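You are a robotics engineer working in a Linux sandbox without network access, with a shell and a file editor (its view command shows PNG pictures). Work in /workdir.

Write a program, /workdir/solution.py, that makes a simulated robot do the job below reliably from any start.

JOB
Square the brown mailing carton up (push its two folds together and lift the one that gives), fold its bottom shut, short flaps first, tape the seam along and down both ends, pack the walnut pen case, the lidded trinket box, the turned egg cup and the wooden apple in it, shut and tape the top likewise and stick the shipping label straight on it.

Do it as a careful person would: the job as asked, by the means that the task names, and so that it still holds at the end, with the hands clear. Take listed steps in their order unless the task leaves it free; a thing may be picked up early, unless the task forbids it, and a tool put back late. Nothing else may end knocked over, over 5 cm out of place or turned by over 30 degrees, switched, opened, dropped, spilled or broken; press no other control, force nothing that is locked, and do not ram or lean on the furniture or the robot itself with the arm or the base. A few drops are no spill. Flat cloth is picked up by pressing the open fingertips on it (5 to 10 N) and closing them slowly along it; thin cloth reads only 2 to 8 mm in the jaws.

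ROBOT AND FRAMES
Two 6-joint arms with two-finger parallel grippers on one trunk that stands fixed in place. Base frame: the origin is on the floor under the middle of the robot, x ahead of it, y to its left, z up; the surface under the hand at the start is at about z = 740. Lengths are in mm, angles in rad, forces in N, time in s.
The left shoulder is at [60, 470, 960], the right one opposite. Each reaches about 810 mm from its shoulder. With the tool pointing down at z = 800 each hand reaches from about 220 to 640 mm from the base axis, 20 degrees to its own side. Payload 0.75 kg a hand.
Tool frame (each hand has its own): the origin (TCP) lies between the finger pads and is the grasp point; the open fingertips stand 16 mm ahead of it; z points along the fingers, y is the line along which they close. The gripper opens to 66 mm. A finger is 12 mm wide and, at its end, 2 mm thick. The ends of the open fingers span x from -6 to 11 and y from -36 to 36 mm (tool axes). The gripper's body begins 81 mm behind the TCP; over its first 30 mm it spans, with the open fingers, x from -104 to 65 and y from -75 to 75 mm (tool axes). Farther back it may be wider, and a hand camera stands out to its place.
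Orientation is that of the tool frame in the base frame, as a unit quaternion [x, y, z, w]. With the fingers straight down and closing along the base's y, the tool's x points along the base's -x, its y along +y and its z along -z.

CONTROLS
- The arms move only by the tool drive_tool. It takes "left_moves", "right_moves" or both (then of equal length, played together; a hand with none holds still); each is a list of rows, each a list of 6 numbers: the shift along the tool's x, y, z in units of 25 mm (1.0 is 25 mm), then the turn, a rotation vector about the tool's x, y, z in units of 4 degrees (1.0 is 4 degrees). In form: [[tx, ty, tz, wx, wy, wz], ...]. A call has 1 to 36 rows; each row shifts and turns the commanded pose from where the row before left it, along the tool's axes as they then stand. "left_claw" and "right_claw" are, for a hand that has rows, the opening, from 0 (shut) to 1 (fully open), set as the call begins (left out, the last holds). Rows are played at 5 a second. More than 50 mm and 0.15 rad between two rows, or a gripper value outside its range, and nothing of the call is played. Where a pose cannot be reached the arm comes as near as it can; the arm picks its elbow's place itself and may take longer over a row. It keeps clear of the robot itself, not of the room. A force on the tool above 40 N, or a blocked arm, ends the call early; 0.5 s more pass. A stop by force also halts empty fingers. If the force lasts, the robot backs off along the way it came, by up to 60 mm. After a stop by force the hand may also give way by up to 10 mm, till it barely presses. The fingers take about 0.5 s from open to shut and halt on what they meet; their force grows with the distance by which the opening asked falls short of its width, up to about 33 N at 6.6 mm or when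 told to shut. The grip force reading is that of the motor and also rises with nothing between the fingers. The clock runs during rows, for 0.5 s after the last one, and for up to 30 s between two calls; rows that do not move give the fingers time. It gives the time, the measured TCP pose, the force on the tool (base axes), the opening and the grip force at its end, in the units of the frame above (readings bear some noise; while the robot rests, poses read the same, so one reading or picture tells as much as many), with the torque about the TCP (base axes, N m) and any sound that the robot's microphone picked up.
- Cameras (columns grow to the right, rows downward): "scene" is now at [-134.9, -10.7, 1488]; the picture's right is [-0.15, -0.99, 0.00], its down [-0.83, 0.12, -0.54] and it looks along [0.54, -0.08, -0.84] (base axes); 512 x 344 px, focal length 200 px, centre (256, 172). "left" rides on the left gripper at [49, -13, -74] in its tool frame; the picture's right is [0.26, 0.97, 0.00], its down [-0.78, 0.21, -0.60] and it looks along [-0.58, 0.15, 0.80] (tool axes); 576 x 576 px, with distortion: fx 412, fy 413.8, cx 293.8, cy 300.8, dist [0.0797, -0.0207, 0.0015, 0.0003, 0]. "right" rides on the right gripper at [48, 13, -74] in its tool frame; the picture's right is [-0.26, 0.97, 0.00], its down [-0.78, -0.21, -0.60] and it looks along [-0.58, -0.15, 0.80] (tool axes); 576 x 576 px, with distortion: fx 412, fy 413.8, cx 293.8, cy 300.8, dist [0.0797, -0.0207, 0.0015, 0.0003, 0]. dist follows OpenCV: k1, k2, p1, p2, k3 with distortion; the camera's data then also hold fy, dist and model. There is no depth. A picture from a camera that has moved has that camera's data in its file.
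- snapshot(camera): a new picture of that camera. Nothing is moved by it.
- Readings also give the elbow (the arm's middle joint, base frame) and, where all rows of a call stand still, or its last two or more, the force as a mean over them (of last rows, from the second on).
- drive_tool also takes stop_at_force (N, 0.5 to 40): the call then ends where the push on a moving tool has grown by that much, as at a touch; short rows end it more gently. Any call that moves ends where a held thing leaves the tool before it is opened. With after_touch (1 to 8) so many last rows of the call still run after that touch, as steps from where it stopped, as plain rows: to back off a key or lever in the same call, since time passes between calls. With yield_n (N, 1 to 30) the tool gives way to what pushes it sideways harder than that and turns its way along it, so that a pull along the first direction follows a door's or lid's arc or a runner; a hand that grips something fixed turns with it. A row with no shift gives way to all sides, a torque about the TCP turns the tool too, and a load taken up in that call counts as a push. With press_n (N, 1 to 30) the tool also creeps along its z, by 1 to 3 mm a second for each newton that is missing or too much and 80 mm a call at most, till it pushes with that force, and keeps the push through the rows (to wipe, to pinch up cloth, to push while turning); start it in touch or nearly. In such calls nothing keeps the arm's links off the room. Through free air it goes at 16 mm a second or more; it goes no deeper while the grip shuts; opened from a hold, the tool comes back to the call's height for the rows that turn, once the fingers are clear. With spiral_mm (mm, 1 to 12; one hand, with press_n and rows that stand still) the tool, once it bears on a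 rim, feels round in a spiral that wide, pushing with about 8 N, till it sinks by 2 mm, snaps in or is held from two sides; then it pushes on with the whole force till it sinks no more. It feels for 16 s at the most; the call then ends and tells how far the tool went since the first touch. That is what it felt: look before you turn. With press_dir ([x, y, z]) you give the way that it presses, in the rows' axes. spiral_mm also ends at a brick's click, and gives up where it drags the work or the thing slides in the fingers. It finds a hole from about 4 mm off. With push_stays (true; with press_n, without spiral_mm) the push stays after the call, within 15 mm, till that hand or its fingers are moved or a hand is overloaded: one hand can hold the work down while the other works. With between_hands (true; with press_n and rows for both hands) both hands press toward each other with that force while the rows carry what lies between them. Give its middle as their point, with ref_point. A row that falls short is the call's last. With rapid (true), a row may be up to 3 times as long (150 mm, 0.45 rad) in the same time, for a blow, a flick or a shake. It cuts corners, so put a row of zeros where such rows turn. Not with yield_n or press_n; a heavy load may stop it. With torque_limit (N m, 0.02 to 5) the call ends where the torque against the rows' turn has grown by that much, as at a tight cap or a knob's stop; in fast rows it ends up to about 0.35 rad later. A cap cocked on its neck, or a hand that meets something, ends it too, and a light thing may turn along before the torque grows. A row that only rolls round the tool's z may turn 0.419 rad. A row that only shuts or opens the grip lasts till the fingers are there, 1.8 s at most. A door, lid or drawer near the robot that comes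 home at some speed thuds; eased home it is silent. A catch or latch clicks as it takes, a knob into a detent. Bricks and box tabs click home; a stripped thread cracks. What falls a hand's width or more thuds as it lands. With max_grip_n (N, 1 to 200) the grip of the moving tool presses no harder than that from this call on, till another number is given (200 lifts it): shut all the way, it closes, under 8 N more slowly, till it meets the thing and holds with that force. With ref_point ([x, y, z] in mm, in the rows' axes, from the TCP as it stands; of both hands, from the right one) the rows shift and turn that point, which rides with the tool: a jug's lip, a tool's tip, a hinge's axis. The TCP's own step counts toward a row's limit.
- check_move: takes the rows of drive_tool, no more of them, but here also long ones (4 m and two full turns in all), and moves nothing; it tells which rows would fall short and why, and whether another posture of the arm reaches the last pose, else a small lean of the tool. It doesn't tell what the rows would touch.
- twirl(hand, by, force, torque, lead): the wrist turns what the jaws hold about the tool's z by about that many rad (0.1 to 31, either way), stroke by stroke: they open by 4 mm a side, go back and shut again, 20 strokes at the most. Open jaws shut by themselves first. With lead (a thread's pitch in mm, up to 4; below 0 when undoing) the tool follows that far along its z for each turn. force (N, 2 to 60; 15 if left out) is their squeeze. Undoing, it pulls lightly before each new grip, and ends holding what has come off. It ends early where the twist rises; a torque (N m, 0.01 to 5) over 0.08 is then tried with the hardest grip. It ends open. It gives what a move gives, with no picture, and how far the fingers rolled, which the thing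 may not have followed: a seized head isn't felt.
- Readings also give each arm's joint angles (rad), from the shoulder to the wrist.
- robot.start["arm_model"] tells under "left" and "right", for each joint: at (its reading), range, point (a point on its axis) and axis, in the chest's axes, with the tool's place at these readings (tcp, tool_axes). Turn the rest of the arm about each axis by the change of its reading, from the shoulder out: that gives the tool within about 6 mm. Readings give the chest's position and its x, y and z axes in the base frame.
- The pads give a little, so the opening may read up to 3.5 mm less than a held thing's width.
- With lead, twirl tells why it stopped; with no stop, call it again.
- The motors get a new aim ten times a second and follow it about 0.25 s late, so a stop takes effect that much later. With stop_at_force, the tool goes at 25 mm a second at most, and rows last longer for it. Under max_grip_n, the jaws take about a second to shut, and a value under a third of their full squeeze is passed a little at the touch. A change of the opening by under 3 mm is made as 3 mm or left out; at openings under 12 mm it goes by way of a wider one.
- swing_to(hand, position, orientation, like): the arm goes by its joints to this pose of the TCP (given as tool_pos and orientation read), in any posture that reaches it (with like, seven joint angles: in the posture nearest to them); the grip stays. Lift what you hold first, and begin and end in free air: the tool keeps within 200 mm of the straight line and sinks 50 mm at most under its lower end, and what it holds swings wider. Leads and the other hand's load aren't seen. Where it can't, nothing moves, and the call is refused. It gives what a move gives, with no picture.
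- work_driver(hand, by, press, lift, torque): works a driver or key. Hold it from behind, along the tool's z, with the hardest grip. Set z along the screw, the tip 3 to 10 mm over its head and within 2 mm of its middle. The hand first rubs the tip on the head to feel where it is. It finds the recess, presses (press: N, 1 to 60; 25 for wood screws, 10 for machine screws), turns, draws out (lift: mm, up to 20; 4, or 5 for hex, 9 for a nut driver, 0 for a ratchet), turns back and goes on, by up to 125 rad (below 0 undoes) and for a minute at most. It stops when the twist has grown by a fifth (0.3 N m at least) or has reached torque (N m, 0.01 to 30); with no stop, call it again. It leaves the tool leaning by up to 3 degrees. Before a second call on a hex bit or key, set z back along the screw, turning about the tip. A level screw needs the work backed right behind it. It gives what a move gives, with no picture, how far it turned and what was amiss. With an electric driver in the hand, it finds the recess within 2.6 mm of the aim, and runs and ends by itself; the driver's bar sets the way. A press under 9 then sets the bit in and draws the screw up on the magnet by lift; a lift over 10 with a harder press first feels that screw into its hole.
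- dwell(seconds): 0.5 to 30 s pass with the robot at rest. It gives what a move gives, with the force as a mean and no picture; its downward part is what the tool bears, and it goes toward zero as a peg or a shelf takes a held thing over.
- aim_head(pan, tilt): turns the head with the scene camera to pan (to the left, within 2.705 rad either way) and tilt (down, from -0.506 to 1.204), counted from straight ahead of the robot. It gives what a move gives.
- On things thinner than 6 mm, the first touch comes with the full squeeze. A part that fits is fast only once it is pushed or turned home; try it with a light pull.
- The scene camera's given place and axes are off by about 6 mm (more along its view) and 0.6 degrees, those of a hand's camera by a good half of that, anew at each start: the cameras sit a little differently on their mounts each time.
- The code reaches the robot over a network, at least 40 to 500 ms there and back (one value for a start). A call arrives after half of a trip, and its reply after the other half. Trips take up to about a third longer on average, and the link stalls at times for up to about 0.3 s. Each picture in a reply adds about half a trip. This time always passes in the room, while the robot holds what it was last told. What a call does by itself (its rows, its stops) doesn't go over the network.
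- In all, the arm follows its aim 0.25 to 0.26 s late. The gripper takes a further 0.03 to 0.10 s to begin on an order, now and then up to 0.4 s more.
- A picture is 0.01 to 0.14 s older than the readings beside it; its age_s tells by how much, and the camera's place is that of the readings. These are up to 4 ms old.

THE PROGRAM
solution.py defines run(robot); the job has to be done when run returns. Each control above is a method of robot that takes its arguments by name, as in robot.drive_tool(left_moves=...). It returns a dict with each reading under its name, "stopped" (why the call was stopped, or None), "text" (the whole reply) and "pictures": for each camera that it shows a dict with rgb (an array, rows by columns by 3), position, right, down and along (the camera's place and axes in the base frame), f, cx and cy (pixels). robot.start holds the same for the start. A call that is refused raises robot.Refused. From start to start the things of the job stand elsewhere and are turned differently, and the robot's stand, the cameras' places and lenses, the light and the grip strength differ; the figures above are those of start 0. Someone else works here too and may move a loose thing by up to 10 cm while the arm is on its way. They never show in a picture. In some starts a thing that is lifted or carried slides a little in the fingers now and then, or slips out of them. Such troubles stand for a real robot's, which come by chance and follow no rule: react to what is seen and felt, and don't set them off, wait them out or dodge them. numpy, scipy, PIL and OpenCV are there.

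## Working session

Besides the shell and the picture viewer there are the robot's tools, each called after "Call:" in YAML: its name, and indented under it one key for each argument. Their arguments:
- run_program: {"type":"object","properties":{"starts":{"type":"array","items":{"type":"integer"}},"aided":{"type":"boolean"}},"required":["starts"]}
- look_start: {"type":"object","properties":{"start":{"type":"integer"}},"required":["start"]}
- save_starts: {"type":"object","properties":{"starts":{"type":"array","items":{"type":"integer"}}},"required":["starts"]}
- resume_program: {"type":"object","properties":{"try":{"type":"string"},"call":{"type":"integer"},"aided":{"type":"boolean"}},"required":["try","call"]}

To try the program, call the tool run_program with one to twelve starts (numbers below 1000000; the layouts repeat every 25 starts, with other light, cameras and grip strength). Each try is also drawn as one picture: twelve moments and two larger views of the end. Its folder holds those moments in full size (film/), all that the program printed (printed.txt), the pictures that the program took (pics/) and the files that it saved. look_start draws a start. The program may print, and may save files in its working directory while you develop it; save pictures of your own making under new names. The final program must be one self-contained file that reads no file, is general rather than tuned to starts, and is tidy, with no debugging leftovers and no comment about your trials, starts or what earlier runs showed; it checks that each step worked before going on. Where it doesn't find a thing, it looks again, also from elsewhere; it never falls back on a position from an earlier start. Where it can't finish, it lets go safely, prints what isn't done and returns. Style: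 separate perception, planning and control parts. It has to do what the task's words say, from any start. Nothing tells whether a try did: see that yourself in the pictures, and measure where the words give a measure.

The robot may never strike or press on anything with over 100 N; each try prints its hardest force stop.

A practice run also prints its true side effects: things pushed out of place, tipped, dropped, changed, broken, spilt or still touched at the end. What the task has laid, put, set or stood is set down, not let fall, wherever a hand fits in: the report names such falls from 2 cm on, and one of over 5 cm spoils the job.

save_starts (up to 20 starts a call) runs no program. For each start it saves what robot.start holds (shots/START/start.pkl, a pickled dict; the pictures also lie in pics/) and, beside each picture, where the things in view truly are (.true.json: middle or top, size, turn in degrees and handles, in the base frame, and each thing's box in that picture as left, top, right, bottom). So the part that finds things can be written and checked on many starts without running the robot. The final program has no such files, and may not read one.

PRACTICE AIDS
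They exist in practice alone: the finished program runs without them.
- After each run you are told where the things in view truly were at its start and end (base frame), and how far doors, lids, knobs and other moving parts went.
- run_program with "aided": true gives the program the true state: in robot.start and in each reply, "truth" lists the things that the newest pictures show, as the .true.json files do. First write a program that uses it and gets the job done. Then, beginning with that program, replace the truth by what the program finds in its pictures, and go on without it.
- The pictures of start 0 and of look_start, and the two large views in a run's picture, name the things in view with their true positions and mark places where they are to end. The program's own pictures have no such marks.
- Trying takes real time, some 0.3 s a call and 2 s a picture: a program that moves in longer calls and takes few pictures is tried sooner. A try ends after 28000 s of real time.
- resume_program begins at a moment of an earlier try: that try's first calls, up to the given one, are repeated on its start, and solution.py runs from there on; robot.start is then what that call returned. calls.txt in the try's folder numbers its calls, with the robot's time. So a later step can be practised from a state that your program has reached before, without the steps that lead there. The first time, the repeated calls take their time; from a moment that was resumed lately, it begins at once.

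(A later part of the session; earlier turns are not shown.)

```bash
cd /workdir && cat src/46_planner.py
```

```text
# ======================================================================================
# Planning: the hands' ways for each part of the job
# ======================================================================================


class Planner:
    """Chooses ways for the two arms among the given blocks. Raises Failed where there is none."""

    def __init__(self, left, right, blocks):
        self.left, self.right, self.blocks = left, right, list(blocks)

    def way(self, what, arms, options, gap, parts=(), carried=(), enough=25.0):
        """The best of options (cost, poses, detail) for one of the arms, clear of parts too."""
        room, options = Room(self.blocks + list(parts)), list(options)
        ways = [best_way(arm, options, gap, room, carried, enough) for arm in arms]
        if not any(ways):
            raise Failed(f"there is no room or reach to {what}")
        return max(filter(None, ways), key=lambda way: min(way.room, enough) - way.cost)

    def viewing(self, arms, target, distance, directions, parts):
        """A pose, if there is one, from which a hand's camera sees target, in one of the directions from it."""
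        ways = []
        for arm in arms:
            options = [(k, [looking(arm, target + distance * unit(direction), target, up, 22 * DEG)], None)
                       for k, direction in enumerate(directions) for up in (Z, X, -X, Y, -Y)
                       if abs(unit(direction) @ up) < 0.95]
            ways.append(best_way(arm, options, FULL_GAP, Room(self.blocks + parts), enough=40))
        return max(filter(None, ways), key=lambda way: min(way.room, 40) - way.cost, default=None)

    # ---- the carton

    def sliding(self, start, goal, lean=FLAT_LEAN):
        """The open fingertips that press the carton flat and take it from start to goal: on its middle, or to
        turn it, on its end."""
        x, across = (75 + SHORT * np.cos(lean), X) if start.apart(goal)[1] > DEG else (SHORT / 2, Y)
        spots = [tip_at(np.array([x, 0, 11]), axes(-Z, sign * across)) for sign in SIGNS]
        options = [(0, [(start @ spot).backed(55 + SHORT * np.sin(lean)), start @ spot, goal @ spot], None) for spot in spots]
        return self.way("slide the carton", [self.right, self.left], options, FULL_GAP)

    def squaring(self, place, lean=2):
        """The ways of the hand that stops the left fold and of the one that lifts the right, from lean
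        on. They cost the more, the longer the lever is on which the soft first joint has to push."""
        stop = [stop_pose(place, lean, 18, 70), stop_pose(place, lean), stop_pose(place, 90), stop_pose(place, 90).backed(170)]
        first = fold_pose(place, lean).shifted(8 * place.R[:, 0])
        lift = ([first.shifted(70 * Z), first] + [fold_pose(place, each) for each in (25, 50, 78) if each > lean]
                + [fold_pose(place, 78, 5), fold_pose(place, 90, 35)] + [overfold_pose(place, each) for each in (90, 115, 145)])
        ways = []
        for what, arm, poses, gap in (("stop the left fold", self.left, stop, 0),
                                      ("lift the right fold", self.right, lift, FULL_GAP)):
            lever = abs((poses[1].p - arm.shoulder) @ place.R[:, 1])
            ways.append(self.way(what, [arm], [(0.4 * max(lever - 375, 0), poses, None)], gap))
        return ways

    def standing_up(self, carton):
        """A pinch of the lying carton's upper wall that stands it at the place of work."""
        goal = at_work(carton)
        path, options = carry_path(carton, goal, [45, 45, 45, 42, 38, 32, 26, 20, 16]), []
        for sign in SIGNS:
            grip = carton.placed(Pose()).hinge(2) @ Pose([0, 0, -3], axes(-Z, sign * X))
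            poses = (drawn_back(carton.pose @ grip, ((105, 36), (50, 27), (25, 16)), -carton.pose.R[:, 0])
                     + [pose @ grip for pose in path]
                     + drawn_back(goal.pose @ grip, ((50, 10), (105, 25)), goal.pose.R[:, 0]))
            options.append((0, poses, goal))
        return self.way("stand the carton up", [self.right], options, 56)

    def tipping(self, carton):
        """The two hands' ways that clasp the carton's ends and lay it on its side. Their detail is
        the outward direction of the wall at each pose."""
        path, ways = carry_path(carton, carton.placed(TIPPED).resting(), [22] * 9), []
        for arm, end in ((self.left, -1), (self.right, 1)):
            options = []
            for roll, first, last in itertools.product(range(0, 360, 30), *[(0, -14, 14)] * 2):
                tilts = np.interp(np.arange(len(path)), [1, len(path) - 2], [first, last]) * DEG
                toward = rx(roll * DEG) @ Y
                poses = [pose @ tip_at(np.array([end * END, -24, 26]),
                                       axes(np.sin(tilt) * toward - end * np.cos(tilt) * X, toward),
                                       x=3.8 + 4.6 * np.clip(tilt / 0.1, -1, 1))
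                         for pose, tilt in zip(path, tilts)]
                options.append((0.1 * abs(first - last), [poses[0].backed(25)] + poses + [poses[-1].backed(25)],
                                [end * pose.R[:, 0] for pose in path]))
            ways.append(self.way("tip the carton over", [arm], options, 36))
        return ways

    def spreading(self, carton):
        """The ways that push both long flaps out from inside, opposite each other, as far as there is room."""
        room, pairs = Room(self.blocks), []
        last = {k: next((angle + 4 for angle in range(-104, -121, -4) if room.clearance(
            dots(carton.flap(k, 0, angle * DEG)([[x, 0, FLAP] for x in range(-102, 103, 12)]))) < 5), -120) for k in (0, 2)}
        for along in (55, 65, 45, 35):
            ways = []
            for arm, k, sign in ((self.left, 2, 1), (self.right, 0, -1)):
                poses = [flap_spread(carton, k, angle, sign * along)
                         for angle in np.linspace(carton.flaps[0, k] / DEG + 14, last[k], 10)]
                ways.append(best_way(arm, [(0.4 * abs(along - 55), [poses[0].shifted(45 * Z)] + poses, None)], 0,
                                     Room(self.blocks + carton.blocks(without=[k]))))
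            pairs += [ways] * all(ways)
        if not pairs:
            raise Failed("there is no room or reach to spread the flaps")
        return max(pairs, key=lambda ways: min(min(way.room, 20) - way.cost for way in ways))

    def raising(self, carton):
        """The pinches that bend the long flaps so far that they then stand upright, and draw the carton to its place."""
        ways = []
        for arm, k in ((self.left, 2), (self.right, 0)):
            options, now = [], carton.flaps[0, k] / DEG
            for sign, side in itertools.product(SIGNS, (30, 15, 45)):
                stages = [(carton, angle) for angle in np.linspace(now, UPRIGHT + (UPRIGHT - now) / 3, 9)]
                poses = [flap_pinch(each, k, angle, (50, FLAP - 24), side, sign) for each, angle in stages + [(at_work(carton), UPRIGHT)]]
                options.append((0.3 * abs(side - 30), [poses[0].backed(50)] + poses, None))
            ways.append(self.way("raise the flaps", [arm], options, 26, carton.blocks(without=[k])))
        return ways

    def folding_short(self, carton):
        """The strokes that fold both short flaps: the left with shut fingers, the right with one
        of its open ones, so that it ends as a wedge between the flaps. They are offset so as to
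        push the tube square."""
        angles, parts = (-25, -10, 10, 30, 50, 70, 92), carton.blocks(without=[1, 3])
        shut, spread, offset = [], [], np.clip(1.2 * (90 - carton.lean / DEG), -6, 6)
        for sign, most in itertools.product(SIGNS, (80, 70, 60)):
            stages = zip(angles, (51, 51, 51, 51, 48, 45, 42), np.minimum((80, 80, 75, 58, 46, 42, 42), most))
            shut.append((0.5 * (80 - most), flap_stroke(carton, 3, offset + 22, stages, sign * X), None))
            stages = zip(angles, (51, 51, 51, 51, 56, 61, 63), np.minimum((80, 80, 72, 55, 36, 16, 0), most))
            spread.append((0.5 * (80 - most), flap_stroke(carton, 1, offset - 22, stages, sign * X, sign * 34), None))
        parts = [part for part in parts if part.size[0] > SHORT + 10]
        return (self.way("fold the near short flap", [self.left], shut, 0, parts),
                self.way("fold the far short flap", [self.right], spread, FULL_GAP, parts))

    def pinching_long(self, carton):
        """The left hand's pinch on the end of its long flap, which folds that over the short ones."""
        options = []
        for side, sign in itertools.product((90, 80, 70, 60, 40, 30), SIGNS):
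            spot = ry(side * DEG) @ [0, 0, -26] + [LONG / 2 - 2.5, 0, FLAP - 14 * (side / 90) ** 2]
            poses = [flap_pinch(carton, 2, angle, spot[::2], side, sign)
                     for angle in [*np.linspace(carton.flaps[0, 2] / DEG, 62, 9), 40]]
            options.append((0.15 * abs(90 - side), [poses[0].backed(45)] + poses + [poses[-1].backed(45)], None))
        return self.way("pinch the long flap", [self.left], options, 36)

    def pushing_long(self, carton, along, gap):
        """The right hand's stroke that folds the other long flap, at that place along it. Its detail is the flap's angles."""
        angles, options = np.linspace(min(carton.flaps[0, 0] / DEG, 30) - 16, 92, 9), []
        for most, sign in itertools.product((36, 28, 20), SIGNS):
            stages = zip(angles, np.linspace(56, 52, 9), np.clip(85 - angles, 6, most))
            options.append((0.8 * (36 - most), flap_stroke(carton, 0, along, stages, sign * Y), angles))
        return self.way("fold the long flap", [self.right], options, gap)

    def holding_shut(self, carton):
        """The left hand's stroke that presses its long flap down with one finger, and ends with the other
        finger across the seam."""
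        options = [(0.3 * (45 - most), [
            tips_on_flap(carton, 2, angle, (72, 53), carton.pose.R @ rx(-min(90 - angle, most) * DEG) @ ry(-15 * DEG) @ axes(-Z, -X), y=18)
            for angle in range(0, 91, 15)], None) for most in (45, 35, 25)]
        return self.way("hold the flaps down", [self.left], options, 34)

    def holding_aside(self, carton):
        """The left hand's way down on its long flap, out of the gun's path."""
        pose = tip_at(carton.pose([-60, 58, LID]), carton.pose.R @ rx(-35 * DEG) @ axes(-Z, -Y), x=-0.8)
        return self.way("hold the carton", [self.left], [(0, [pose.shifted(25 * Z), pose], None)], 40)

    def turning(self, carton):
        """The two hands' ways that turn the shut carton toward its place by opposite corners, as far as they
        reach. Their detail is the carton as it then stands."""
        room, home, plans = Room(self.blocks), at_work(carton).pose, []

        def clearance(points):    # as high up as the label hangs
            return room.clearance(dots([[x, y, TABLE + FEEDER_TOP] for x, y, _ in points]))

        middle = max((home.p - [x, y, 0] for x in (0, 8, 16, 24) for y in (0, 12, 24)),
                     key=lambda p: min(clearance([p]), 142) - 0.1 * np.linalg.norm(p - home.p))
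        turn_left = wrap(home.yaw - carton.pose.yaw)
        ways_round = [turn_left] + [turn_left - np.copysign(2 * np.pi, turn_left)] * int(abs(turn_left) > 160 * DEG)
        for whole, most, first in itertools.product(ways_round, (95, 70, 45, 25), range(4)):
            by, ways = np.clip(whole, -most * DEG, most * DEG), []
            track = [carton.placed(carton.pose.toward(Pose(middle, rz(by) @ carton.pose.R), share)) for share in np.linspace(0, 1, 8)]
            stages = [(track[0], 10), *[(each, 0) for each in track[1:]], (track[-1], 10)]
            for arm, k in ((self.left, first), (self.right, (first + 2) % 4)):
                options = []
                for tilt, sign in itertools.product((0, 15, -15), SIGNS):
                    poses = [behind_corner(each, k, np.sign(by), tilt, sign, off) for each, off in stages]
                    options.append((0.1 * abs(tilt), [poses[0].shifted(45 * Z)] + poses + [poses[-1].shifted(45 * Z)], track[-1]))
                ways.append(best_way(arm, options, 0, room, enough=15))
                if not ways[-1]:
                    break
            if all(ways) and min(map(ball_gap, ways[0].balls, ways[1].balls)) > 15:
                corners = np.concatenate([each.boxes().reshape(-1, 3) for each in track[1:]])
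                plans.append((min(way.merit for way in ways) + 0.3 * abs(by) / DEG + 3 * min(clearance(corners), 10), ways))
        if not plans:
            raise Failed("there is no room or reach to turn the carton")
        return max(plans, key=lambda plan: plan[0])[1]

    # ---- tape and label

    def taking_gun(self, pose, grip=GUN_GRIP):
        """The way that lifts the gun. If it can be, the wrist is bent backward, as it is for taping;
        the forearm only rolls that far if the tool leans a little."""
        choices = sorted((0.12 * abs(swing - 20) + 0.6 * abs(lean - 5) + 0.1 * abs(pull), lean, swing, pull) for lean, swing, pull
                         in itertools.product((0, 5, 8, 11, 14, 18), (-40, -10, 10, 20, 30, 40, 55, 75, 100, 130), (0, 50, -60)))

        def options():
            return ((cost, gun_lift(pose, grip, *choice), None) for cost, *choice in choices)

        way = best_way(self.right, options(), 50, Room(self.blocks), enough=14, backward=True)
        return way if way and way.room > 5 else self.way("take the tape gun", [self.right], options(), 50, enough=14)

    def taping(self, carton, grip=GUN_GRIP):
        """The gun's way over the carton. Its detail is the handle's rise on the far wall and on the near
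        one, and the grip to reckon with: a twist of the gun may be left as it is, wholly or in part.
        The more squarely the handle points at a wall, the harder the fingers can press the roller on."""
        out, options = END + ROLLER_RADIUS, []
        for far, near, share in itertools.product((160, 148, 138), (12, 18, 24, 29, 33, 37), (0, 0.3, 0.6)):
            R = grip.toward(GUN_GRIP, share).R
            reckoned = Pose(ROLLER - R @ grip.inverse()(ROLLER), R)
            stages = [(out + 15, 8, 110), (out, 2, far), (out, 25, far), (out, 50, 120), (90, 76, 92), (85, 64, 68), (-26, 64, 68),
                      (-90, 64, 58), (-out, 43, near_wall_rise(near, 43)), (-out, 2, near), (-out, 2, 62), (-out - 50, 14, 62)]
            if roller_pose(carton, *stages[1])(ROLL)[2] > TABLE + ROLL_RADIUS:
                cost = 1.2 * (near - 12) + 0.5 * (160 - far) + 2 * reckoned.apart(grip)[1] / DEG + share
                options.append((cost, [roller_pose(carton, *stage) @ reckoned for stage in stages], (far, near, reckoned)))
        return self.way("tape the seam", [self.right], sorted(options, key=lambda option: option[0]), GUN.width,
                        carried=GUN.blocks_at(grip.inverse()), enough=12)

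    def peeling(self, pose, carton):
        """The way that takes the label off its feeder so that it can be stuck on. Its detail is the grip."""
        plans = []
        for arm, sign, side in itertools.product((self.left, self.right), SIGNS, range(-75, 76, 15)):
            grip = label_grip(side, sign)
            pinch = label_pinch(pose, grip)
            takes = [(0.2 * (70 - back) + 0.15 * abs(side), [pinch.backed(back), pinch, pinch.shifted(pose.R @ [-8, 0, 20]),
                                                             pinch.shifted(100 * Z).backed(back - 20)], grip) for back in (70, 40)]
            take = best_way(arm, takes, 30, Room(self.blocks + carton.blocks()), enough=15)
            for merit, lay, _ in self.stickings(arm, grip, carton)[:1] if take else ():
                plans.append((merit + take.merit - 2 * np.abs(take.start - lay.start).max(), take))
        if not plans:
            raise Failed("there is no room or reach to move the label")
        return max(plans, key=lambda plan: plan[0])[1]

    def stickings(self, arm, grip, carton):
        """(merit, the way that brings the label down, that of the other hand, which presses its far
        end), best first. The ways' detail is the label's pose on the carton."""
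        plans = []
        for heading, flap in itertools.product((0, np.pi), SIGNS):
            goal = carton.pose @ Pose([0, 33 * flap, LID], rz(heading))
            descent = label_descent(goal, grip)
            lay = best_way(arm, [(0, [descent[0].shifted(25 * Z)] + descent + [descent[-1].backed(90)], goal)],
                           8, Room(self.blocks))
            press = lay and best_way(self.left if arm is self.right else self.right,
                                     label_presses(goal, [38]), 30, Room(self.blocks))
            if press and ball_gap(lay.balls[-2], press.balls[1]) > 5:
                plans.append((lay.merit + press.merit + flap, lay, press))
        return sorted(plans, key=lambda plan: -plan[0])

    def smoothing(self, pose):
        """The way that presses the label, which lies at pose, down from end to end."""
        return self.way("press the label down", [self.left, self.right], label_presses(pose, [38, 12, -14, -40]), 30)

    # ---- the items

    def takes(self, thing, pose, room, tilts):
        """(the tool's pose on the item, way) for the ways to take it, cheapest first. A way's detail
        is the item's pose."""
        for (cost, grip), arm in itertools.product(grips(thing, tilts), (self.right, self.left)):
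            options = ((cost, [(each @ grip).backed(105), each @ grip, (each @ grip).shifted(45 * Z)], each)
                       for each in alike(pose, thing.symmetry) if arm.may_reach(pose.p))
            take = best_way(arm, options, min(thing.width + 18, FULL_GAP), room, enough=12)
            if take:
                yield grip, take

    def putting(self, arm, thing, grip, goals, parts, rise=20):
        """The way that sets an item, held by grip, at the best of goals (cost, pose), or None."""
        options = ((cost, [(each @ grip).shifted(35 * Z).backed(rise), (each @ grip).shifted(35 * Z),
                           each @ grip, (each @ grip).backed(rise + 45)], each)
                   for cost, goal in goals if arm.may_reach(goal.p) for each in alike(goal, thing.symmetry))
        return best_way(arm, options, thing.width + 8, Room(self.blocks + parts), enough=12)

    def moving(self, thing, pose, goals, parts, tilts, rise=20):
        """The ways that take an item at pose and set it at the best of goals (cost, pose), or None."""
        best, top = None, -np.inf
        for grip, take in self.takes(thing, pose, Room(self.blocks + parts), tilts) if goals else ():
            if 24 - take.cost - goals[0][0] <= top:
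                break
            put = self.putting(take.arm, thing, grip, goals, parts, rise)
            if put and put.start[4] * take.start[4] > 0:
                score = min(take.room, 12) + min(put.room, 12) - take.cost - put.cost
                if score > top:
                    best, top = (take, put), score
        return best

    def raking(self, thing, pose, parts):
        """A list with the way, if there is one, of shut fingers that hook behind one end of a long item
        and swing it nearer. Its detail holds the item's poses on the way."""

        def remote(pose):    # how far the wrist has to go to grip it
            return min(np.linalg.norm(pose(170 * end * X) - self.right.shoulder) for end in SIGNS)

        room, options = Room(self.blocks + parts), []
        for each, end, angle in itertools.product(alike(pose, np.pi), SIGNS, (55, 40, 25)):
            track = [each.turned(-end * a * DEG * Z, each(-60 * end * X)) for a in np.linspace(0, angle, 5)]
            gain = remote(each) - remote(track[-1])
            if gain > angle and room.clearance(dots(np.concatenate([on(thing.skin) for on in track[1:]]))) > 4:
                for tilt, skew, sign in itertools.product((15, 25, 35, 45, 52), (0, 25, -25), SIGNS):
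                    hook = edge_at(np.array([52 * end, 20, 26]), rz(skew * DEG) @ rx(tilt * DEG) @ axes(-Z, sign * Y), 16, -sign)
                    behind = hook.shifted(8 * Y)
                    poses = [(each @ behind).shifted(55 * Z), each @ behind, *[on @ hook for on in track[1:]],
                             (track[-1] @ behind).shifted(55 * Z)]
                    options.append((0.5 * tilt + 0.1 * abs(skew) - 0.1 * gain, poses, track))
        return list(filter(None, [best_way(self.right, options, 0, room, enough=15)]))

    def packs_from(self, name, pose, rakes=1):
        """Whether an item at pose can be packed once the carton stands open, or at least be moved by the right hand."""
        thing, carton = THINGS[name], open_carton().folded(1.2 * SPREAD)
        parts = carton.blocks()
        return (any(take.arm is self.right and take.room > 8
                    for _, take in self.takes(thing, pose, Room(self.blocks + parts), ALL_GRIPS))
                or bool(self.moving(thing, pose, slot(carton, name), parts, UPRIGHT_GRIPS, 100))
                or any(way.room > 8 and self.packs_from(name, way.detail[-1], 0)
                       for way in (self.raking(thing, pose, parts) if thing.symmetry and rakes else ())))


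# ======================================================================================
# Planning: the use of the table
# ======================================================================================


def later_ways(planner):
    """The ways and the carton's blocks for all that is done to it once it stands."""
    open_down, open_up = Carton(WORK).resting(), open_carton()
    tipped = open_down.folded(90).placed(TIPPED).resting()
    ways = [*planner.tipping(open_down.folded(90)), planner.standing_up(tipped.over()),
            *planner.spreading(open_up), *planner.raising(open_up.folded(SPREAD)),
            *planner.folding_short(open_up), planner.pinching_long(open_up), planner.taping(open_up)]
    under_flaps = block([-END - 15, -SHORT - 15, 0], [END + 15, SHORT + 15, HEIGHT]).placed(PACKING)
    return ways, open_down.blocks() + tipped.blocks() + [under_flaps]


def early_ways(planner, places):
    """The same for sliding the flat carton through places, squaring it at the last and standing it up."""
    place = places[-1]
    slid = place @ Pose([-30, 0, 0])
    ways = [*planner.squaring(place), planner.standing_up(lying_carton(slid, SQUARE))]
    cartons = [lying_carton(each, lean * DEG) for each, lean in ((place, 45), (place, 90), (slid, 115), (slid, 145))]
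    for start, goal in zip(places, places[1:]):
        ways.append(planner.sliding(start, goal))
        cartons += [lying_carton(start.toward(goal, share), FLAT_LEAN) for share in (0.35, 0.7, 1)]
    return ways, [part for carton in cartons for part in carton.blocks()]


def slidings(start):
    """(cost, places) for the ways to shift and turn the flat carton, cheapest first."""
    plans, askew = [], [wrap(yaw * DEG - start.yaw) for yaw in (-87, -80)]
    for by in {0.0} | {np.clip(by, -most * DEG, most * DEG) for by in askew for most in (10, 20, 40) if abs(by) > 6 * DEG}:
        turning = (6 + 0.1 * abs(by) / DEG) * bool(by)
        plans.append((turning, [start] + [swung(start, by)] * bool(by)))
        for x, y in itertools.product(range(366, 427, 12), range(-215, -105, 15)):
            place = on_table(x, y, start.yaw + by)
            cost = turning + 6 + 0.03 * (start.apart(place)[0] + np.hypot(x - 400, y + 165))
            plans += [(cost, [start, *between, place]) for between in ([[swung(start, by)], [swung(place, -by)]] if by else [[]])]
    return sorted(plans, key=lambda plan: plan[0])


def swept_room(ways, blocks):
    """The room that ways and blocks take up as low down as things stand."""
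    balls = np.concatenate([each for way in ways for each in way.balls])
    return Room(blocks, balls[balls[:, 2] - balls[:, 3] < TABLE + 90])


def distance_to(room, name, pose):
    return room.clearance(dots(pose(THINGS[name].skin)))


def intrudes(room, name, pose, margin=12.0):
    return distance_to(room, name, pose) < margin


def plan_workplace(left, right, fixtures, table, things, start, stuck):
    """Where the flat carton, now at start, is best squared up: the places that it is to be slid to, the
    room that is needed for the job then, and the things that stand in it. The stuck ones have to stay."""
    bare = Planner(left, right, fixtures + blocks_of(things, ITEMS))
    stuck = stuck + [name for name in ITEMS
                     if not any(bare.takes(THINGS[name], things[name], Room(bare.blocks), ALL_GRIPS))]
    best, least = None, np.inf
    for fixed, extra in ((stuck + ["tape gun"], 0), (stuck, 30)):
        planner = Planner(left, right, fixtures + blocks_of({name: things[name] for name in fixed}))
        later = None
        for cost, places in slidings(start):
            if extra + cost >= least:
                break
            try:
                ways, blocks = early_ways(planner, places)
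                later = later or later_ways(planner)
            except Failed:
                continue
            gap = min(distance_to(Room(blocks), name, things[name]) for name in fixed)
            if gap > 0:
                room = swept_room(ways + later[0], blocks + later[1])
                loose = [name for name in things if name not in fixed and intrudes(room, name, things[name])]
                cost += (extra + 3 * len(loose) + 2 * max(0, 15 - min(way.room for way in ways[:2]))
                         + 3 * max(0, 7 - gap) + sum(way.cost for way in ways))
                rooms = [room, Room(planner.blocks + lying_carton(start, FLAT_LEAN).blocks())]
                if cost < least and ("tape gun" not in loose or free_spots("tape gun", things["tape gun"], table, rooms, 1)):
                    best, least = (places[1:], room, loose), cost
    if best is None:
        raise Failed("there is no place to square the carton up")
    return best


def free_spots(name, pose, table, rooms, count):
    """(cost, pose) for the best places on the table, clear of rooms, where a thing that is now at
    pose could stand. Cheap are those that the right arm, which packs, reaches with ease."""
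    thing, shoulder, spots = THINGS[name], Arm("right").shoulder, []
    for x, y in itertools.product(range(240, 660, 20), range(-800, 400, 15)):
        outward = np.array([x, y]) - shoulder[:2]
        cost = np.clip(0.08 * (np.linalg.norm(outward) - 520), 0, 12) + 0.006 * np.hypot(x - pose.p[0], y - pose.p[1])
        yaws = {"pen case": np.arctan2(*outward[::-1]) + np.array([0, 0.5, -0.5, SQUARE]),
                "tape gun": pose.yaw + np.array([0, 0.2, -0.2, -0.4] if outward[1] < 150 else [])}
        spots += [(cost + k, on_table(x, y, yaw)) for k, yaw in enumerate(yaws.get(name, [pose.yaw]))]
    rim = cv2.convexHull(np.float32(thing.skin[thing.skin[:, 2] < 1, :2]))[:, 0]
    free = ((cost, spot) for cost, spot in sorted(spots, key=lambda each: each[0])
            if all(cv2.pointPolygonTest(table, tuple(spot([*xy, 0])[:2]), True) > 8 for xy in 0.72 * rim)
            and not any(intrudes(room, name, spot, 18) for room in rooms))
    return list(itertools.islice(free, count))
```

```bash
cd /workdir && cat src/70_job.py && cat src/42_routes.py
```

```text
# ======================================================================================
# The job: its steps
# ======================================================================================


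class Job:
    def __init__(self, robot):
        self.cell, self.whole_strips = Cell(robot), {"bottom": 0, "top": 0}

    def steps(self):
        cell = self.cell
        return [("look round", self.look_round),
                ("make room", self.make_room),
                ("square the carton up", self.square_up),
                ("stand it bottom up", lambda: stand_up(cell)),
                ("fold the bottom shut", lambda: fold_flaps(cell)),
                ("tape the bottom", lambda: self.tape("bottom")),
                ("tip the carton over", lambda: tip_over(cell)),
                ("stand it upright", lambda: stand_up(cell)),
                ("spread the flaps", lambda: spread_flaps(cell)),
                *[(f"pack the {name}", lambda name=name: pack(cell, name)) for name in ITEMS],
                ("raise the flaps", lambda: raise_flaps(cell)),
                ("fold the top shut", lambda: fold_flaps(cell)),
                ("tape the top", lambda: self.tape("top")),
                ("take the label", lambda: take_label(cell)),
                ("stick it on", lambda: stick_label(cell)),
                ("press it down", lambda: smooth_label(cell))]

    def look_round(self):
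        cell = self.cell
        cell.calibrate()
        cell.seek(LAID_OUT)
        cell.fixtures = STAND + [backdrop(cell.things)]
        cell.gun_home = cell.gun_place = cell.things["tape gun"]

    def make_room(self):
        """Puts aside what stands in the way, slides the carton to where both hands reach it, and
        fetches the items that would be out of reach behind it."""
        cell, unfetched, stuck = self.cell, list(ITEMS), ["label"]
        for _ in range(10):
            track_lean(cell)
            cell.seek(LAID_OUT)
            places, room, loose = plan_workplace(cell.left.arm, cell.right.arm, cell.fixtures, cell.table, cell.things,
                                                 cell.carton.place, stuck)
            loose += [name for name in ITEMS if name not in loose + stuck and intrudes(gun_room(cell), name, cell.things[name])]
            left_over = clear(cell, room, loose)
            stuck += left_over
            for place in () if left_over else places:
                slide(cell, place)
            if not places and not loose:
                far = [name for name in unfetched if not cell.planner(ITEMS).packs_from(name, cell.things[name])]
                if not far:
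                    return
                unfetched.remove(far[0])
                fetch(cell, far[0], lambda: good_spots(cell, far[0], room), ALL_GRIPS)
        raise Failed("the table doesn't come clear")

    def square_up(self):
        """Opens the flat carton out and folds it so far over that it springs back to square."""
        cell = self.cell
        lean, fold_to = track_lean(cell), 142
        for _ in range(3):
            if lean < 85:
                if lean < 50 and not self.attempt("reach the folds", lambda: cell.planner().squaring(cell.carton.place, lean)):
                    self.make_room()
                open_out(cell)
                overfold(cell, fold_to)
                lean = track_lean(cell)
                fold_to = min(fold_to + (91 - lean) * (lean > 60), 158)
        if abs(lean - 90) > 10:
            raise Failed("the carton doesn't come square")

    def tape(self, side):
        cell = self.cell
        if not cell.right.push.any():
            cell.seek(["tape gun"])
        hold_shut(cell)
        take_gun(cell)
        self.whole_strips[side] += TapeRun(cell).lay()
        cell.park(cell.left)
        lay_gun(cell, cell.gun_home if side == "top" else cell.gun_place)
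        check_tape(cell)
        if not self.whole_strips[side]:
            raise Failed("the tape has torn")

    def recover(self):
        """Lets go of everything and takes the hands out of the way. False if they don't come free."""
        cell = self.cell
        for hand in (cell.right, cell.left):
            for act in (lambda: release(cell, hand), lambda: cell.park(hand), lambda: cell.body.swing(hand, hand.q)):
                for _ in range(2):
                    if self.attempt("let go", act):
                        break
        return all(hand.held is None or hand.held[0] == "peeled label" for hand in (cell.left, cell.right))

    def attempt(self, what, act):
        try:
            act()
            return True
        except Exception as trouble:    # whatever it is, the hands have to be brought to safety
            print(f"Trouble with the step '{what}': {trouble}.")
            return False

    def do(self, what, step):
        """Tries a step up to six times. False if it can't be done."""
        for _ in range(6):
            if self.attempt(what, step):
                return True
            if not self.recover():
                break
        return False


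def run(robot):
    job = Job(robot)
    steps = job.steps()
    for index, (what, step) in enumerate(steps):
        if not job.do(what, step):
            print("Not done: " + ", ".join(what for what, _ in steps[index:]) + ".")
            return
    print("The carton is packed, taped and labelled.")
# ======================================================================================
# Planning: keeping clear
# ======================================================================================

# Balls (x, y, z, radius) that cover a finger, counted from its inner face, and the gripper's body.
FINGER_BALLS = np.array([[3.8, 2, 11, 5], [4, 4, 2, 9], [4, 7, -12, 13], [-7, 12, -28, 13],
                         [11, 12, -28, 13], [-15, 16, -45, 15], [15, 16, -45, 15],
                         [-8, 16, -68, 16], [8, 16, -68, 16]])
BODY_BALLS = np.array([[x, y, -92, 18] for x in (-20, 12) for y in (-62, -31, 0, 31, 62)]
                      + [[x, y, -122, 25] for x in (-81, -53) for y in (-10, 10)]
                      + [[54, -10, -86, 19], [54, 10, -86, 19], [-10, 0, -122, 33],
                         [0, 0, -165, 38], [0, 0, -200, 40]])
FINGERS = 2 * len(FINGER_BALLS)


def balls_in(part):
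    """Balls that cover a block."""
    radius = max(part.size.min() * 0.62, 14.0)
    counts = np.ceil(part.size / (1.62 * radius)).astype(int)
    grid = itertools.product(*[((np.arange(n) + 0.5) / n - 0.5) * s for n, s in zip(counts, part.size)])
    centres = part.pose(list(grid))
    return np.column_stack([centres, np.full(len(centres), radius)])


def hand_balls(gap, carried=()):
    """The gripper, and the blocks that it carries, as balls in the tool's frame."""
    finger = FINGER_BALLS + [0, gap / 2, 0, 0]
    return np.concatenate([finger, finger * [1, -1, 1, 1], BODY_BALLS, *map(balls_in, carried)])


def arm_balls(arm, q, balls):
    """The hand's balls and the links' in the room."""
    tool, points, _ = arm.chain(q)
    links = np.r_[np.linspace(points[0], points[2], 6)[3:], np.linspace(points[2], points[3], 8)[1:-1]]
    return np.r_[np.column_stack([tool(balls[:, :3]), balls[:, 3]]),
                 np.column_stack([links, np.full(len(links), 34.0)])]


def dots(places):
    """Places as balls without a radius."""
    return np.pad(places, ((0, 0), (0, 1)))


def ball_gap(some, others):
    return np.min(cdist(some[:, :3], others[:, :3]) - some[:, 3:] - others[:, 3])


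class Room:
    """What has to be kept clear of: blocks, and the balls of an arm."""

    def __init__(self, blocks, other=None):
        self.centres = np.array([part.pose.p for part in blocks])
        self.turns = np.array([part.pose.R for part in blocks])
        self.halves = np.array([part.size / 2 for part in blocks])
        self.rounding = np.array([[part.rounding] for part in blocks])
        self.other = other

    def clearance(self, balls):
        local = (balls[None, :, :3] - self.centres[:, None]) @ self.turns
        beyond = np.abs(local) - self.halves[:, None]
        x, y, z = beyond[..., 0] + self.rounding, beyond[..., 1] + self.rounding, beyond[..., 2]
        side = np.hypot(np.maximum(x, 0), np.maximum(y, 0)) + np.minimum(np.maximum(x, y), 0) - self.rounding
        distance = np.hypot(np.maximum(side, 0), np.maximum(z, 0)) + np.minimum(np.maximum(side, z), 0)
        least = np.min(distance - balls[:, 3])
        if self.other is not None:
            least = min(least, ball_gap(balls, self.other) - 10)
        return least


def plan_route(arm, balls, start, goal, room, held=None, margin=22.0):
    """Sets of joint angles from start to goal between which the arm keeps clear. An item that it holds
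    (name, pose on the tool) is kept upright; the gun on edge, as it would twist in the fingers if flat."""
    reach = np.array([600, 600, 450, 250, 250, 150.0])

    def clearance(q):
        leeway = 0.0
        if held and held[0] != "peeled label":
            upright = arm.tool(q).R[2] @ held[1].R[:, 2]
            leeway = 0.55 - abs(upright) if held[0] == "tape gun" else upright - np.cos(35 * DEG)
        return min(room.clearance(arm_balls(arm, q, balls)), margin + 150 * leeway)

    def length(corners):
        return sum(np.linalg.norm((b - a) * reach) for a, b in zip(corners, corners[1:]))

    ends = [(q, clearance(q) - 2) for q in (start, goal)]

    def free(a, b):
        count = int(length([a, b]) / 14) + 2
        for k in sorted(range(1, count + 1), key=lambda k: (k < count, -(k & -k))):
            q = a + (b - a) * k / count
            if clearance(q) < min(margin, *[room + 0.1 * length([q, end]) for end, room in ends]):
                return False
        return True

    def ways_out(q):
        tool = arm.tool(q)
        for back, up in ((0, 0), (50, 0), (0, 70), (60, 60), (0, 150), (120, 0), (50, 170), (30, 260)):
            out = arm.joints(tool.backed(back).shifted(Z * up), q)
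            if back + up == 0:
                yield [q]
            elif arm.spare(out) > 0 and out[4] * np.sign(q[4]) > 0.2 and free(q, out):
                yield [q, out]

    def shortened(corners):
        kept = [0]
        while kept[-1] < len(corners) - 1:
            kept.append(next(k for k in range(len(corners) - 1, 0, -1)
                             if k == kept[-1] + 1 or free(corners[kept[-1]], corners[k])))
        return [corners[k] for k in kept]

    if free(start, goal):
        return [start, goal]
    trees = [list(ways_out(start)), list(ways_out(goal))]
    for first, last in sorted(itertools.product(*trees), key=lambda pair: length(pair[0] + pair[1][::-1])):
        if free(first[-1], last[-1]):
            return first + last[::-1]

    # Trees of ways grow from both ends, toward postures chosen by chance, till they meet.
    rng, found = np.random.default_rng(0), []
    for attempt in range(4000):
        tree, opposite = trees if attempt % 2 else trees[::-1]
        spread = np.array([0.5, 0.5, 0.5, 0.9, 0.7, 1.0]) * min(0.5 + attempt / 800, 1.5)
        target = start + (goal - start) * rng.uniform() + spread * rng.normal(size=6) - [0, 0.3, 0, 0, 0, 0]
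        branch = min(tree, key=lambda way: length([way[-1], target]))
        q = branch[-1] + (target - branch[-1]) * min(1, rng.uniform(60, 400) / length([branch[-1], target]))
        if arm.spare(q) > 0.02 and abs(q[4]) > 0.25 and free(branch[-1], q):
            tree.append(branch + [q])
            mate = min(opposite, key=lambda way: length([way[-1], q]))
            if free(q, mate[-1]):
                found.append(shortened((tree[-1] + mate[::-1])[::1 if attempt % 2 else -1]))
        if len(found) >= 5 or found and attempt > 600:
            return min(found, key=length)
    raise Failed(f"the {arm.name} arm finds no clear way to {np.round(arm.tool(goal).p)}")


class Way:
    """Poses that an arm's tool is to pass with the fingers gap apart. start holds the joint
    angles for the first one; the wrist is bent backward only if need be, or if that is asked for.
    room is the least distance (mm) on the way from an obstacle, from the end of the arm's reach,
    or between the gripper's body and the table."""

    def __init__(self, arm, poses, gap, balls, room, cost=0.0, detail=None, backward=False):
        self.arm, self.poses, self.gap, self.cost, self.detail = arm, poses, gap, cost, detail
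        self.start, self.room, self.balls, chosen = None, -1000.0, [], None
        first = arm.joints(poses[0])
        for penalty in () if first is None else (0,) if backward else (0, 12):
            path = [other_wrist(first) if penalty or backward else first]
            while len(path) < len(poses) and path[-1] is not None:
                path.append(arm.joints(poses[len(path)], path[-1]))
            if path[-1] is None:
                return
            if len(path) < 2 or np.abs(np.diff(path, axis=0)).max() < 1.3:
                spare = min(200 * min(min(arm.spare(q), abs(q[4]) - 0.15) for q in path), 60)
                if min(spare, 25) - penalty > min(self.room, 25):
                    chosen, self.start, self.room = path, path[0], spare
            if self.room > 13:
                break
        if self.room > 0:
            self.balls = [arm_balls(arm, q, balls) for q in chosen]
            body = np.concatenate([each[FINGERS:FINGERS + len(BODY_BALLS)] for each in self.balls])
            self.room = min(self.room, room.clearance(np.concatenate(self.balls)),
                            np.min(body[:, 2] - body[:, 3]) - TABLE)

    def __getitem__(self, index):
        return self.poses[index]

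    @property
    def merit(self):
        """A measure by which to compare ways; those with the wrist bent backward lose a little."""
        return min(self.room, 15) - self.cost - 4 * (self.start[4] < 0)


def best_way(arm, options, gap, room, carried=(), enough=25.0, backward=False):
    """Of options (cost, poses, detail), the way with the most room for its cost, or None."""
    best, top, balls = None, -np.inf, hand_balls(gap, carried)
    for cost, poses, detail in options:
        if enough - cost > top:
            way = Way(arm, poses, gap, balls, room, cost, detail, backward)
            if way.room > 0 and min(way.room, enough) - cost > top:
                best, top = way, min(way.room, enough) - cost
    return best
```

```bash
cd /workdir && cat src/62_handling.py && cat src/60_cell.py
```

```text
# ======================================================================================
# The job: handling the loose things
# ======================================================================================


def grip_on(cell, hand, name, pose):
    """Shuts a hand on a thing that stands at pose, and checks by the fingers' gap that it has it."""
    cell.body.claw(0, hand)
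    if not -7 < hand.gap - THINGS[name].width < 6:
        raise Failed(f"the fingers missed the {name}")
    hand.held = (name, hand.aim.inverse() @ pose)
    del cell.things[name]


def let_go(cell, hand, gap, pose):
    """Opens a hand, which leaves the thing that it held at pose."""
    name = hand.held[0]
    if hand.gap < THINGS[name].width - 12:
        raise Failed(f"the {name} has slipped out")
    cell.body.claw(gap, hand)
    hand.held = None
    cell.things[name] = pose


def item_ways(cell, name, goals, tilts, rise=20, without=()):
    carton = cell.carton
    if carton.flaps[0, 0] < -45 * DEG:    # spread flaps give way
        carton = carton.folded(1.2 * SPREAD)
    return cell.planner([name, *without]).moving(THINGS[name], cell.things[name], goals,
                                                 cell.carton_blocks(carton), tilts, rise)


def move_item(cell, name, goals, tilts, rise=20):
    """Sets an item at the best of goals(), which gives (cost, pose) pairs, and returns its pose
    there. None if no hand can do that."""
    body, ready = cell.body, cell.approach(name, lambda: item_ways(cell, name, goals(), tilts, rise))
    if not ready:
        return None
    hand, (take, put) = ready
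    cell.close_in(hand, name, take[1], 45)
    grip_on(cell, hand, name, take.detail)
    body.move({hand: take[2]}, 80)
    put_down(cell, put)
    return put.detail


def put_down(cell, way):
    body, hand = cell.body, cell.begin(way)
    body.move({hand: way[1]}, 80)
    body.settle(hand)
    body.move({hand: way[2].shifted(0.5 * Z)}, 30)
    let_go(cell, hand, way.gap, way.detail)
    body.move({hand: way[3]}, 80)


def rake(cell, name):
    """Swings an item that is too far to be gripped nearer."""
    body = cell.body
    ready = cell.approach(name, lambda: cell.planner([name]).raking(THINGS[name], cell.things[name], cell.carton_blocks()))
    if not ready:
        return
    hand, (way,) = ready
    body.move({hand: way[1]}, 50)
    body.settle(hand)
    body.trace({hand: way[2:-1]}, 14, (6, 8))
    cell.things[name] = way.detail[-1]
    body.move({hand: way[-1]}, 60, pushes={hand: 0 * Z})


def take_gun(cell):
    """Lifts the tape gun with the right hand."""
    body, hand = cell.body, cell.right
    _, (way,) = cell.approach("tape gun", lambda: [cell.planner(["tape gun"]).taking_gun(cell.things["tape gun"])])
    cell.close_in(hand, "tape gun", way[1], 45)
    grip_on(cell, hand, "tape gun", way[1] @ GUN_GRIP.inverse())
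    hand.load = GUN_WEIGHT
    body.move({hand: way[2:]}, 60)


def lay_gun(cell, pose):
    body, hand = cell.body, cell.right
    for look in (True, True, False):
        way = cell.planner().taking_gun(pose, hand.held[1].inverse())
        cell.go(hand, hand.arm.joints(way[-1], way.start))
        body.settle(hand)
        if not (look and cell.has_slid(hand, 8)):
            break
    body.move({hand: way[-2:2:-1]}, 60)
    hand.load = 0.4 * GUN_WEIGHT
    body.move({hand: way[1].toward(way[2], 0.4)}, 40)
    hand.load = 0
    body.press({hand: 0 * Z}, 2)
    let_go(cell, hand, way.gap, pose)
    body.move({hand: way[0]})


def release(cell, hand):
    """Frees a hand from whatever it was doing: it sets down what it holds, opens and draws back.
    Only the label, which can't be put back, is kept."""
    body = cell.body
    hand.point = np.zeros(3)
    if hand in cell.parked():
        return
    body.press({hand: 0 * Z}, 2)
    if hand.held and hand.gap < THINGS[hand.held[0]].width - 12:
        name, held = hand.held
        cell.things[name] = on_table(*(hand.pose @ held).p[:2], (hand.pose @ held).yaw)
        hand.held, hand.load = None, 0
    if not hand.held:
        body.claw(max(hand.gap, 24) if hand.gap > 0.5 else 0, hand)
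    if not hand.held or hand.held[0] == "peeled label":
        body.move({hand: hand.retreat(60, 25)}, 60)
    elif hand.held[0] == "tape gun":
        cell.has_slid(hand, 8)
        lay_gun(cell, cell.gun_place)
    else:
        name, held = hand.held
        spots = spots_for(cell, name, now=hand.aim @ held)
        way = cell.planner().putting(hand.arm, THINGS[name], held.inverse(), spots, cell.carton_blocks())
        if not way:
            raise Failed(f"there is no place to set the {name} down")
        put_down(cell, way)


def gun_room(cell):
    """The room that it takes to lift the gun where it lies."""
    way = cell.planner(["tape gun", *ITEMS]).taking_gun(cell.things["tape gun"])
    return swept_room([way], [part for pose in way[1:] for part in GUN.blocks_at(pose @ GUN_GRIP.inverse())])


def spots_for(cell, name, keep_free=None, count=400, now=None):
    """Free places for a thing that stands on the table, or else is at the pose now."""
    rooms = [Room(blocks_of(cell.things, [name]) + cell.carton_blocks() + cell.fixtures), keep_free,
             name in ITEMS and gun_room(cell)]
    return free_spots(name, now or cell.things[name], cell.table, list(filter(None, rooms)), count)


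def good_spots(cell, name, keep_free):
    """The free places from which an item can be packed later on."""
    planner = cell.planner(ITEMS)
    return [(cost, spot) for cost, spot in spots_for(cell, name, keep_free, 30) if planner.packs_from(name, spot, 0)]


def put_aside(cell, name, keep_free):
    """Moves a thing out of the room that is to be kept free. False if that can't be done now."""
    if name in ITEMS:
        return any(move_item(cell, name, lambda: spots(cell, name, keep_free), ALL_GRIPS) for spots in (good_spots, spots_for))
    for _, spot in spots_for(cell, name, keep_free):
        try:
            cell.planner([name]).taking_gun(spot)
        except Failed:
            continue
        take_gun(cell)
        lay_gun(cell, spot)
        cell.gun_place = spot
        return True
    return False


def clear(cell, keep_free, names):
    """Puts the named things aside, and with them the items that hem them in. Returns those for which there is no way."""
    names = sorted(names, key=lambda name: -np.ptp(THINGS[name].skin[:, 0]))    # the big ones first
    hemming = [name for name in ITEMS if name in cell.things and name not in names
               and any(cell.things[name].apart(cell.things[other])[0] < 120 for other in names)]
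    while names:
        moved = next((name for name in names + hemming if put_aside(cell, name, keep_free)), None)
        if moved is None:
            break
        (names if moved in names else hemming).remove(moved)
    return names


def fetch(cell, name, goals, tilts, rise=20):
    """As move_item, but if need be the item is first brought to a handier place, and other items
    are cleared out of its way."""
    thing, shoulder = THINGS[name], cell.right.arm.shoulder

    def handier():
        now = cell.things[name].p
        return [(cost, spot) for cost, spot in spots_for(cell, name) if np.linalg.norm(spot.p - now) > 30
                and np.linalg.norm(spot.p - shoulder) < max(np.linalg.norm(now - shoulder) - 25, 560)]

    for _ in range(6):
        cell.park()
        cell.track()
        cell.seek([each for each in ITEMS if each in cell.things])
        pose = move_item(cell, name, goals, tilts, rise)
        if pose:
            return pose
        if move_item(cell, name, handier, ALL_GRIPS):
            continue
        ways, passed = item_ways(cell, name, handier(), ALL_GRIPS, without=ITEMS), [cell.things[name]]
        if not ways and thing.symmetry:
            ways = cell.planner(ITEMS).raking(thing, cell.things[name], cell.carton_blocks())
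            passed = ways and ways[0].detail
        if not ways:
            return None
        keep_free = swept_room(ways[:1], [part for each in passed for part in thing.blocks_at(each)])
        others = [each for each in ITEMS if each in cell.things and each != name
                  and intrudes(keep_free, each, cell.things[each])]
        if clear(cell, keep_free, others):
            return None
        if thing.symmetry and not others:
            rake(cell, name)
    return None


def pack(cell, name):
    """Puts an item in its place in the carton."""
    if not fetch(cell, name, lambda: slot(cell.carton, name), UPRIGHT_GRIPS, 100):
        raise Failed(f"the {name} can't be brought to the carton")
    cell.packed[name] = cell.carton.pose.inverse() @ cell.things.pop(name)


# ======================================================================================
# The job: keeping track of the scene and getting about in it
# ======================================================================================


class Cell:
    """The robot, and what it knows of the table and the things on it."""

    def __init__(self, robot):
        self.body = Body(robot)
        self.eyes = Eyes(self.body)
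        self.left, self.right = self.body.left, self.body.right
        self.fixtures, self.table = STAND + [UNSEEN], None
        self.gun_home = self.gun_place = None    # where the tape gun lay at first, and where it is kept
        self.things, self.packed = {}, {}        # poses on the table, and in the carton's frame
        self.carton = self.label = None          # label: its pose once it is on the carton

    def planner(self, without=()):
        return Planner(self.left.arm, self.right.arm, self.fixtures + blocks_of(self.things, without))

    def carton_blocks(self, carton=None):
        """The carton's blocks, and those of what is in it."""
        carton = carton or self.carton
        if carton is None:
            return []
        return carton.blocks() + [part.placed(carton.pose) for part in blocks_of(self.packed)]

    # ---- getting about

    def other(self, hand):
        return self.left if hand is self.right else self.right

    def go(self, hand, q, gap=None):
        """Takes a hand to joint angles q, clear of everything, and opens it to gap."""
        room = Room([TABLE_TOP] + self.fixtures + blocks_of(self.things) + self.carton_blocks(),
                    self.other(hand).balls(self.other(hand).carried))
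        balls = hand_balls(hand.gap if gap is None else gap, hand.carried)
        self.body.travel(hand, plan_route(hand.arm, balls, hand.q, q, room, hand.held), gap=gap)

    def begin(self, way):
        """Takes a hand to the start of its way, and returns that hand."""
        hand = self.body.hands[way.arm.name]
        self.go(hand, way.start, None if hand.held else way.gap)
        self.body.settle(hand, within=3)
        return hand

    def alone(self, way):
        """As begin, with the other hand out of the way."""
        self.park(self.other(self.body.hands[way.arm.name]))
        return self.begin(way)

    def free_hands(self):
        return [hand for hand in (self.left, self.right) if not hand.held and not hand.push.any()]

    def parked(self):
        return [hand for hand in (self.left, self.right) if np.abs(hand.q - PARKED[hand.name]).max() < 0.2]

    def park(self, *hands):
        """Takes the given hands, or both, out of the way, unless they hold or press something."""
        for hand in hands or (self.left, self.right):
            if hand in self.free_hands() and hand not in self.parked():
                self.go(hand, PARKED[hand.name])
                if hand.gap < 45:
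                    self.body.claw(FULL_GAP, hand)

    # ---- seeing

    def calibrate(self):
        """Finds the flat carton and measures the cameras and the arms against it."""
        body, eyes, arms = self.body, self.eyes, {name: hand.arm for name, hand in self.body.hands.items()}
        body.follow({hand: joint_path(hand.arm, [hand.q, PARKED[name]]) for name, hand in body.hands.items()},
                    dict.fromkeys(body.hands.values(), FULL_GAP))
        for pan, tilt in ((-0.25, 0.9), (-0.6, 0.9), (0.2, 0.9)):
            body.aim_head(pan, tilt)
            flat = find_on_table(eyes.view(), {"card": list(FLAT_BOXES)}, np.pi, facing=-SQUARE)
            if flat:
                break
        else:
            raise Failed("the flat carton isn't to be seen")
        outlines, fingertips = [], []
        for name, hand in body.hands.items():
            views, hand.arm.errors = [], np.zeros(12)
            for q in in_turn(hand.q, calibration_postures(hand.arm, flat(FLAT_MIDDLE))):
                self.go(hand, q)
                views.append(eyes.view(hand))
            self.park(hand)
            eyes.gains[name] = colour_gains(views, flat)
            for view in views:
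                view.balance(eyes.gains[name])
            outlines += filter(None, [lock_on(view, flat(FLAT_BOXES)) for view in views])
            fingertips.append(Fingertips(views))
        if min(sum(outline.view.hand == name for outline in outlines) for name in HANDS) < 4:
            raise Failed("the hands' cameras don't show the flat carton well")
        flat, misses = calibrate(arms, outlines, fingertips, flat)
        if max(misses[:len(outlines)]) > 2.5:
            raise Failed("the pictures of the flat carton don't agree")
        body.aim_head(-0.25, 0.9)
        eyes.head_error = Pose()
        head = eyes.view()
        eyes.gains["scene"] = colour_gains([head], flat)
        head.balance(eyes.gains["scene"])
        eyes.head_error = head_error(head, flat)
        self.carton, self.table = lying_carton(flat, FLAT_LEAN), find_table(head)

    def solids(self, without=()):
        """What may hide a thing or be taken for it: the carton and the other things."""
        carton = [] if self.carton is None or "carton" in without else list(self.carton.boxes())
        held = {hand.held[0]: hand.pose @ hand.held[1] for hand in (self.left, self.right) if hand.held}
        return carton + [points for name, pose in {**self.things, **held}.items() if name not in without
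                         for solids in placed_looks(THINGS[name].looks, pose).values() for points in solids]

    def sight(self, name, view, anywhere=False):
        """Notes where the view shows a thing, near its known place or anywhere. False if nowhere."""
        thing = THINGS[name]
        pose = find_on_table(view, thing.looks, thing.symmetry, None if anywhere else self.things[name],
                             self.solids([name]))
        if pose:
            self.things[name] = pose
        return bool(pose)

    def look_at(self, hands, target, distance, directions):
        """A view of target from the camera of one of the hands, or None if none gets there."""
        way = self.planner().viewing([hand.arm for hand in hands], target, distance, directions, self.carton_blocks())
        busy = [hand for hand in (self.left, self.right) if hand not in self.free_hands()]
        if way and all(ball_gap(way.balls[0], hand.balls(hand.carried)) > 25 for hand in busy):
            return self.eyes.view(self.alone(way))
        return None

    def seek(self, names):
        """Finds things with the head's camera, and failing that with those of the hands."""
        head = self.eyes.view()
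        missing = [name for name in list(names) if not (name in self.things and self.sight(name, head))]
        if missing:
            self.park()
            head = self.eyes.view()
            missing = [name for name in missing if not self.sight(name, head, True)]
        known = [self.things[name].p + step for name in missing if name in self.things
                 for step in 90 * np.array([0 * X, Y, -Y, -X, X])]
        for spot in known + [on_table(x, y).p for x in (600, 440, 300) for y in (100, -80, -260, -440, -620)]:
            if missing and cv2.pointPolygonTest(self.table, tuple(spot[:2]), True) > -60:
                directions = [Z + 0.3 * unit((spot - self.carton.pose.p) * [1, 1, 0]), Z, Z - 0.4 * X, Z - X]
                view = self.look_at(self.free_hands(), spot, 380, directions)
                missing = [name for name in missing if not (view and self.sight(name, view, True))]
        if missing:
            raise Failed(f"the {missing[0]} isn't to be seen")

    def approach(self, name, plan):
        """Takes a hand to the start of the first of the ways that plan() gives for a thing, and
        plans anew by what its camera shows there, or on the way. Returns the hand and the ways, or None."""
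        sure = False
        for attempt in range(6):
            ways = plan()
            if not ways:
                return None
            first, before = ways[0], self.things[name]
            if not sure and (attempt % 2 or not faces(first, before(THINGS[name].skin))):
                directions = [Z + k * unit(first.arm.shoulder - before.p) for k in (0.5, 1, 2, 4)]
                first = self.planner().viewing([first.arm], before.p, 270, directions, self.carton_blocks()) or first
            hand = self.alone(first)
            if sure:
                return hand, ways
            sure = self.sight(name, self.eyes.view(hand)) and self.things[name].apart(before)[0] < 18
            if not sure:
                self.park(hand)
                self.seek([name])
        raise Failed(f"the {name} isn't where it seems to be")

    def close_in(self, hand, name, pose, near):
        """Brings a hand's fingers round a thing. From near before it, it looks whether that is still there."""
        before = self.things[name]
        self.body.move({hand: pose.backed(near)})
        self.body.settle(hand)
        view = self.eyes.view(hand)
        if (np.any(np.array(self.things[name].apart(before)) > [7, 7 * DEG]) if self.sight(name, view)
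                else is_gone(view, placed_looks(THINGS[name].looks, before))):
            raise Failed(f"the {name} has been moved")
        self.things[name] = before
        self.body.arrive(hand, pose, 45)

    def has_slid(self, hand, by):
        """Whether what a hand holds is seen to have shifted by that much anywhere; that is noted."""
        name, before = hand.held
        views = [self.eyes.view(each) for each in (None, self.other(hand))]
        now = fit_held(views, THINGS[name].looks, hand.pose, before, self.solids([name])) or before
        slid = np.abs(now(THINGS[name].skin) - before(THINGS[name].skin)).max() > by
        if slid:
            hand.held = name, now
        return slid

    def track(self, *hands, flaps=(), slack=16.0, shapes=()):
        """Notes where the head, the parked hands and the given ones see the carton, and the angles of the given
        flaps. It is looked for within slack of where it should be, then farther off and in other shapes."""
        views = [self.eyes.view(hand) for hand in (None, *hands, *self.parked())]
        others = self.solids(["carton"])
        carton = fit_carton(views, self.carton, others, flaps, slack)
        if carton is None:
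            guess = find_carton(views[0], [self.carton, *shapes], others)
            carton = guess and fit_carton(views, guess, others, flaps, slack)
        if carton is None:
            raise Failed("the carton isn't as it should be")
        self.carton = carton
        return carton
```

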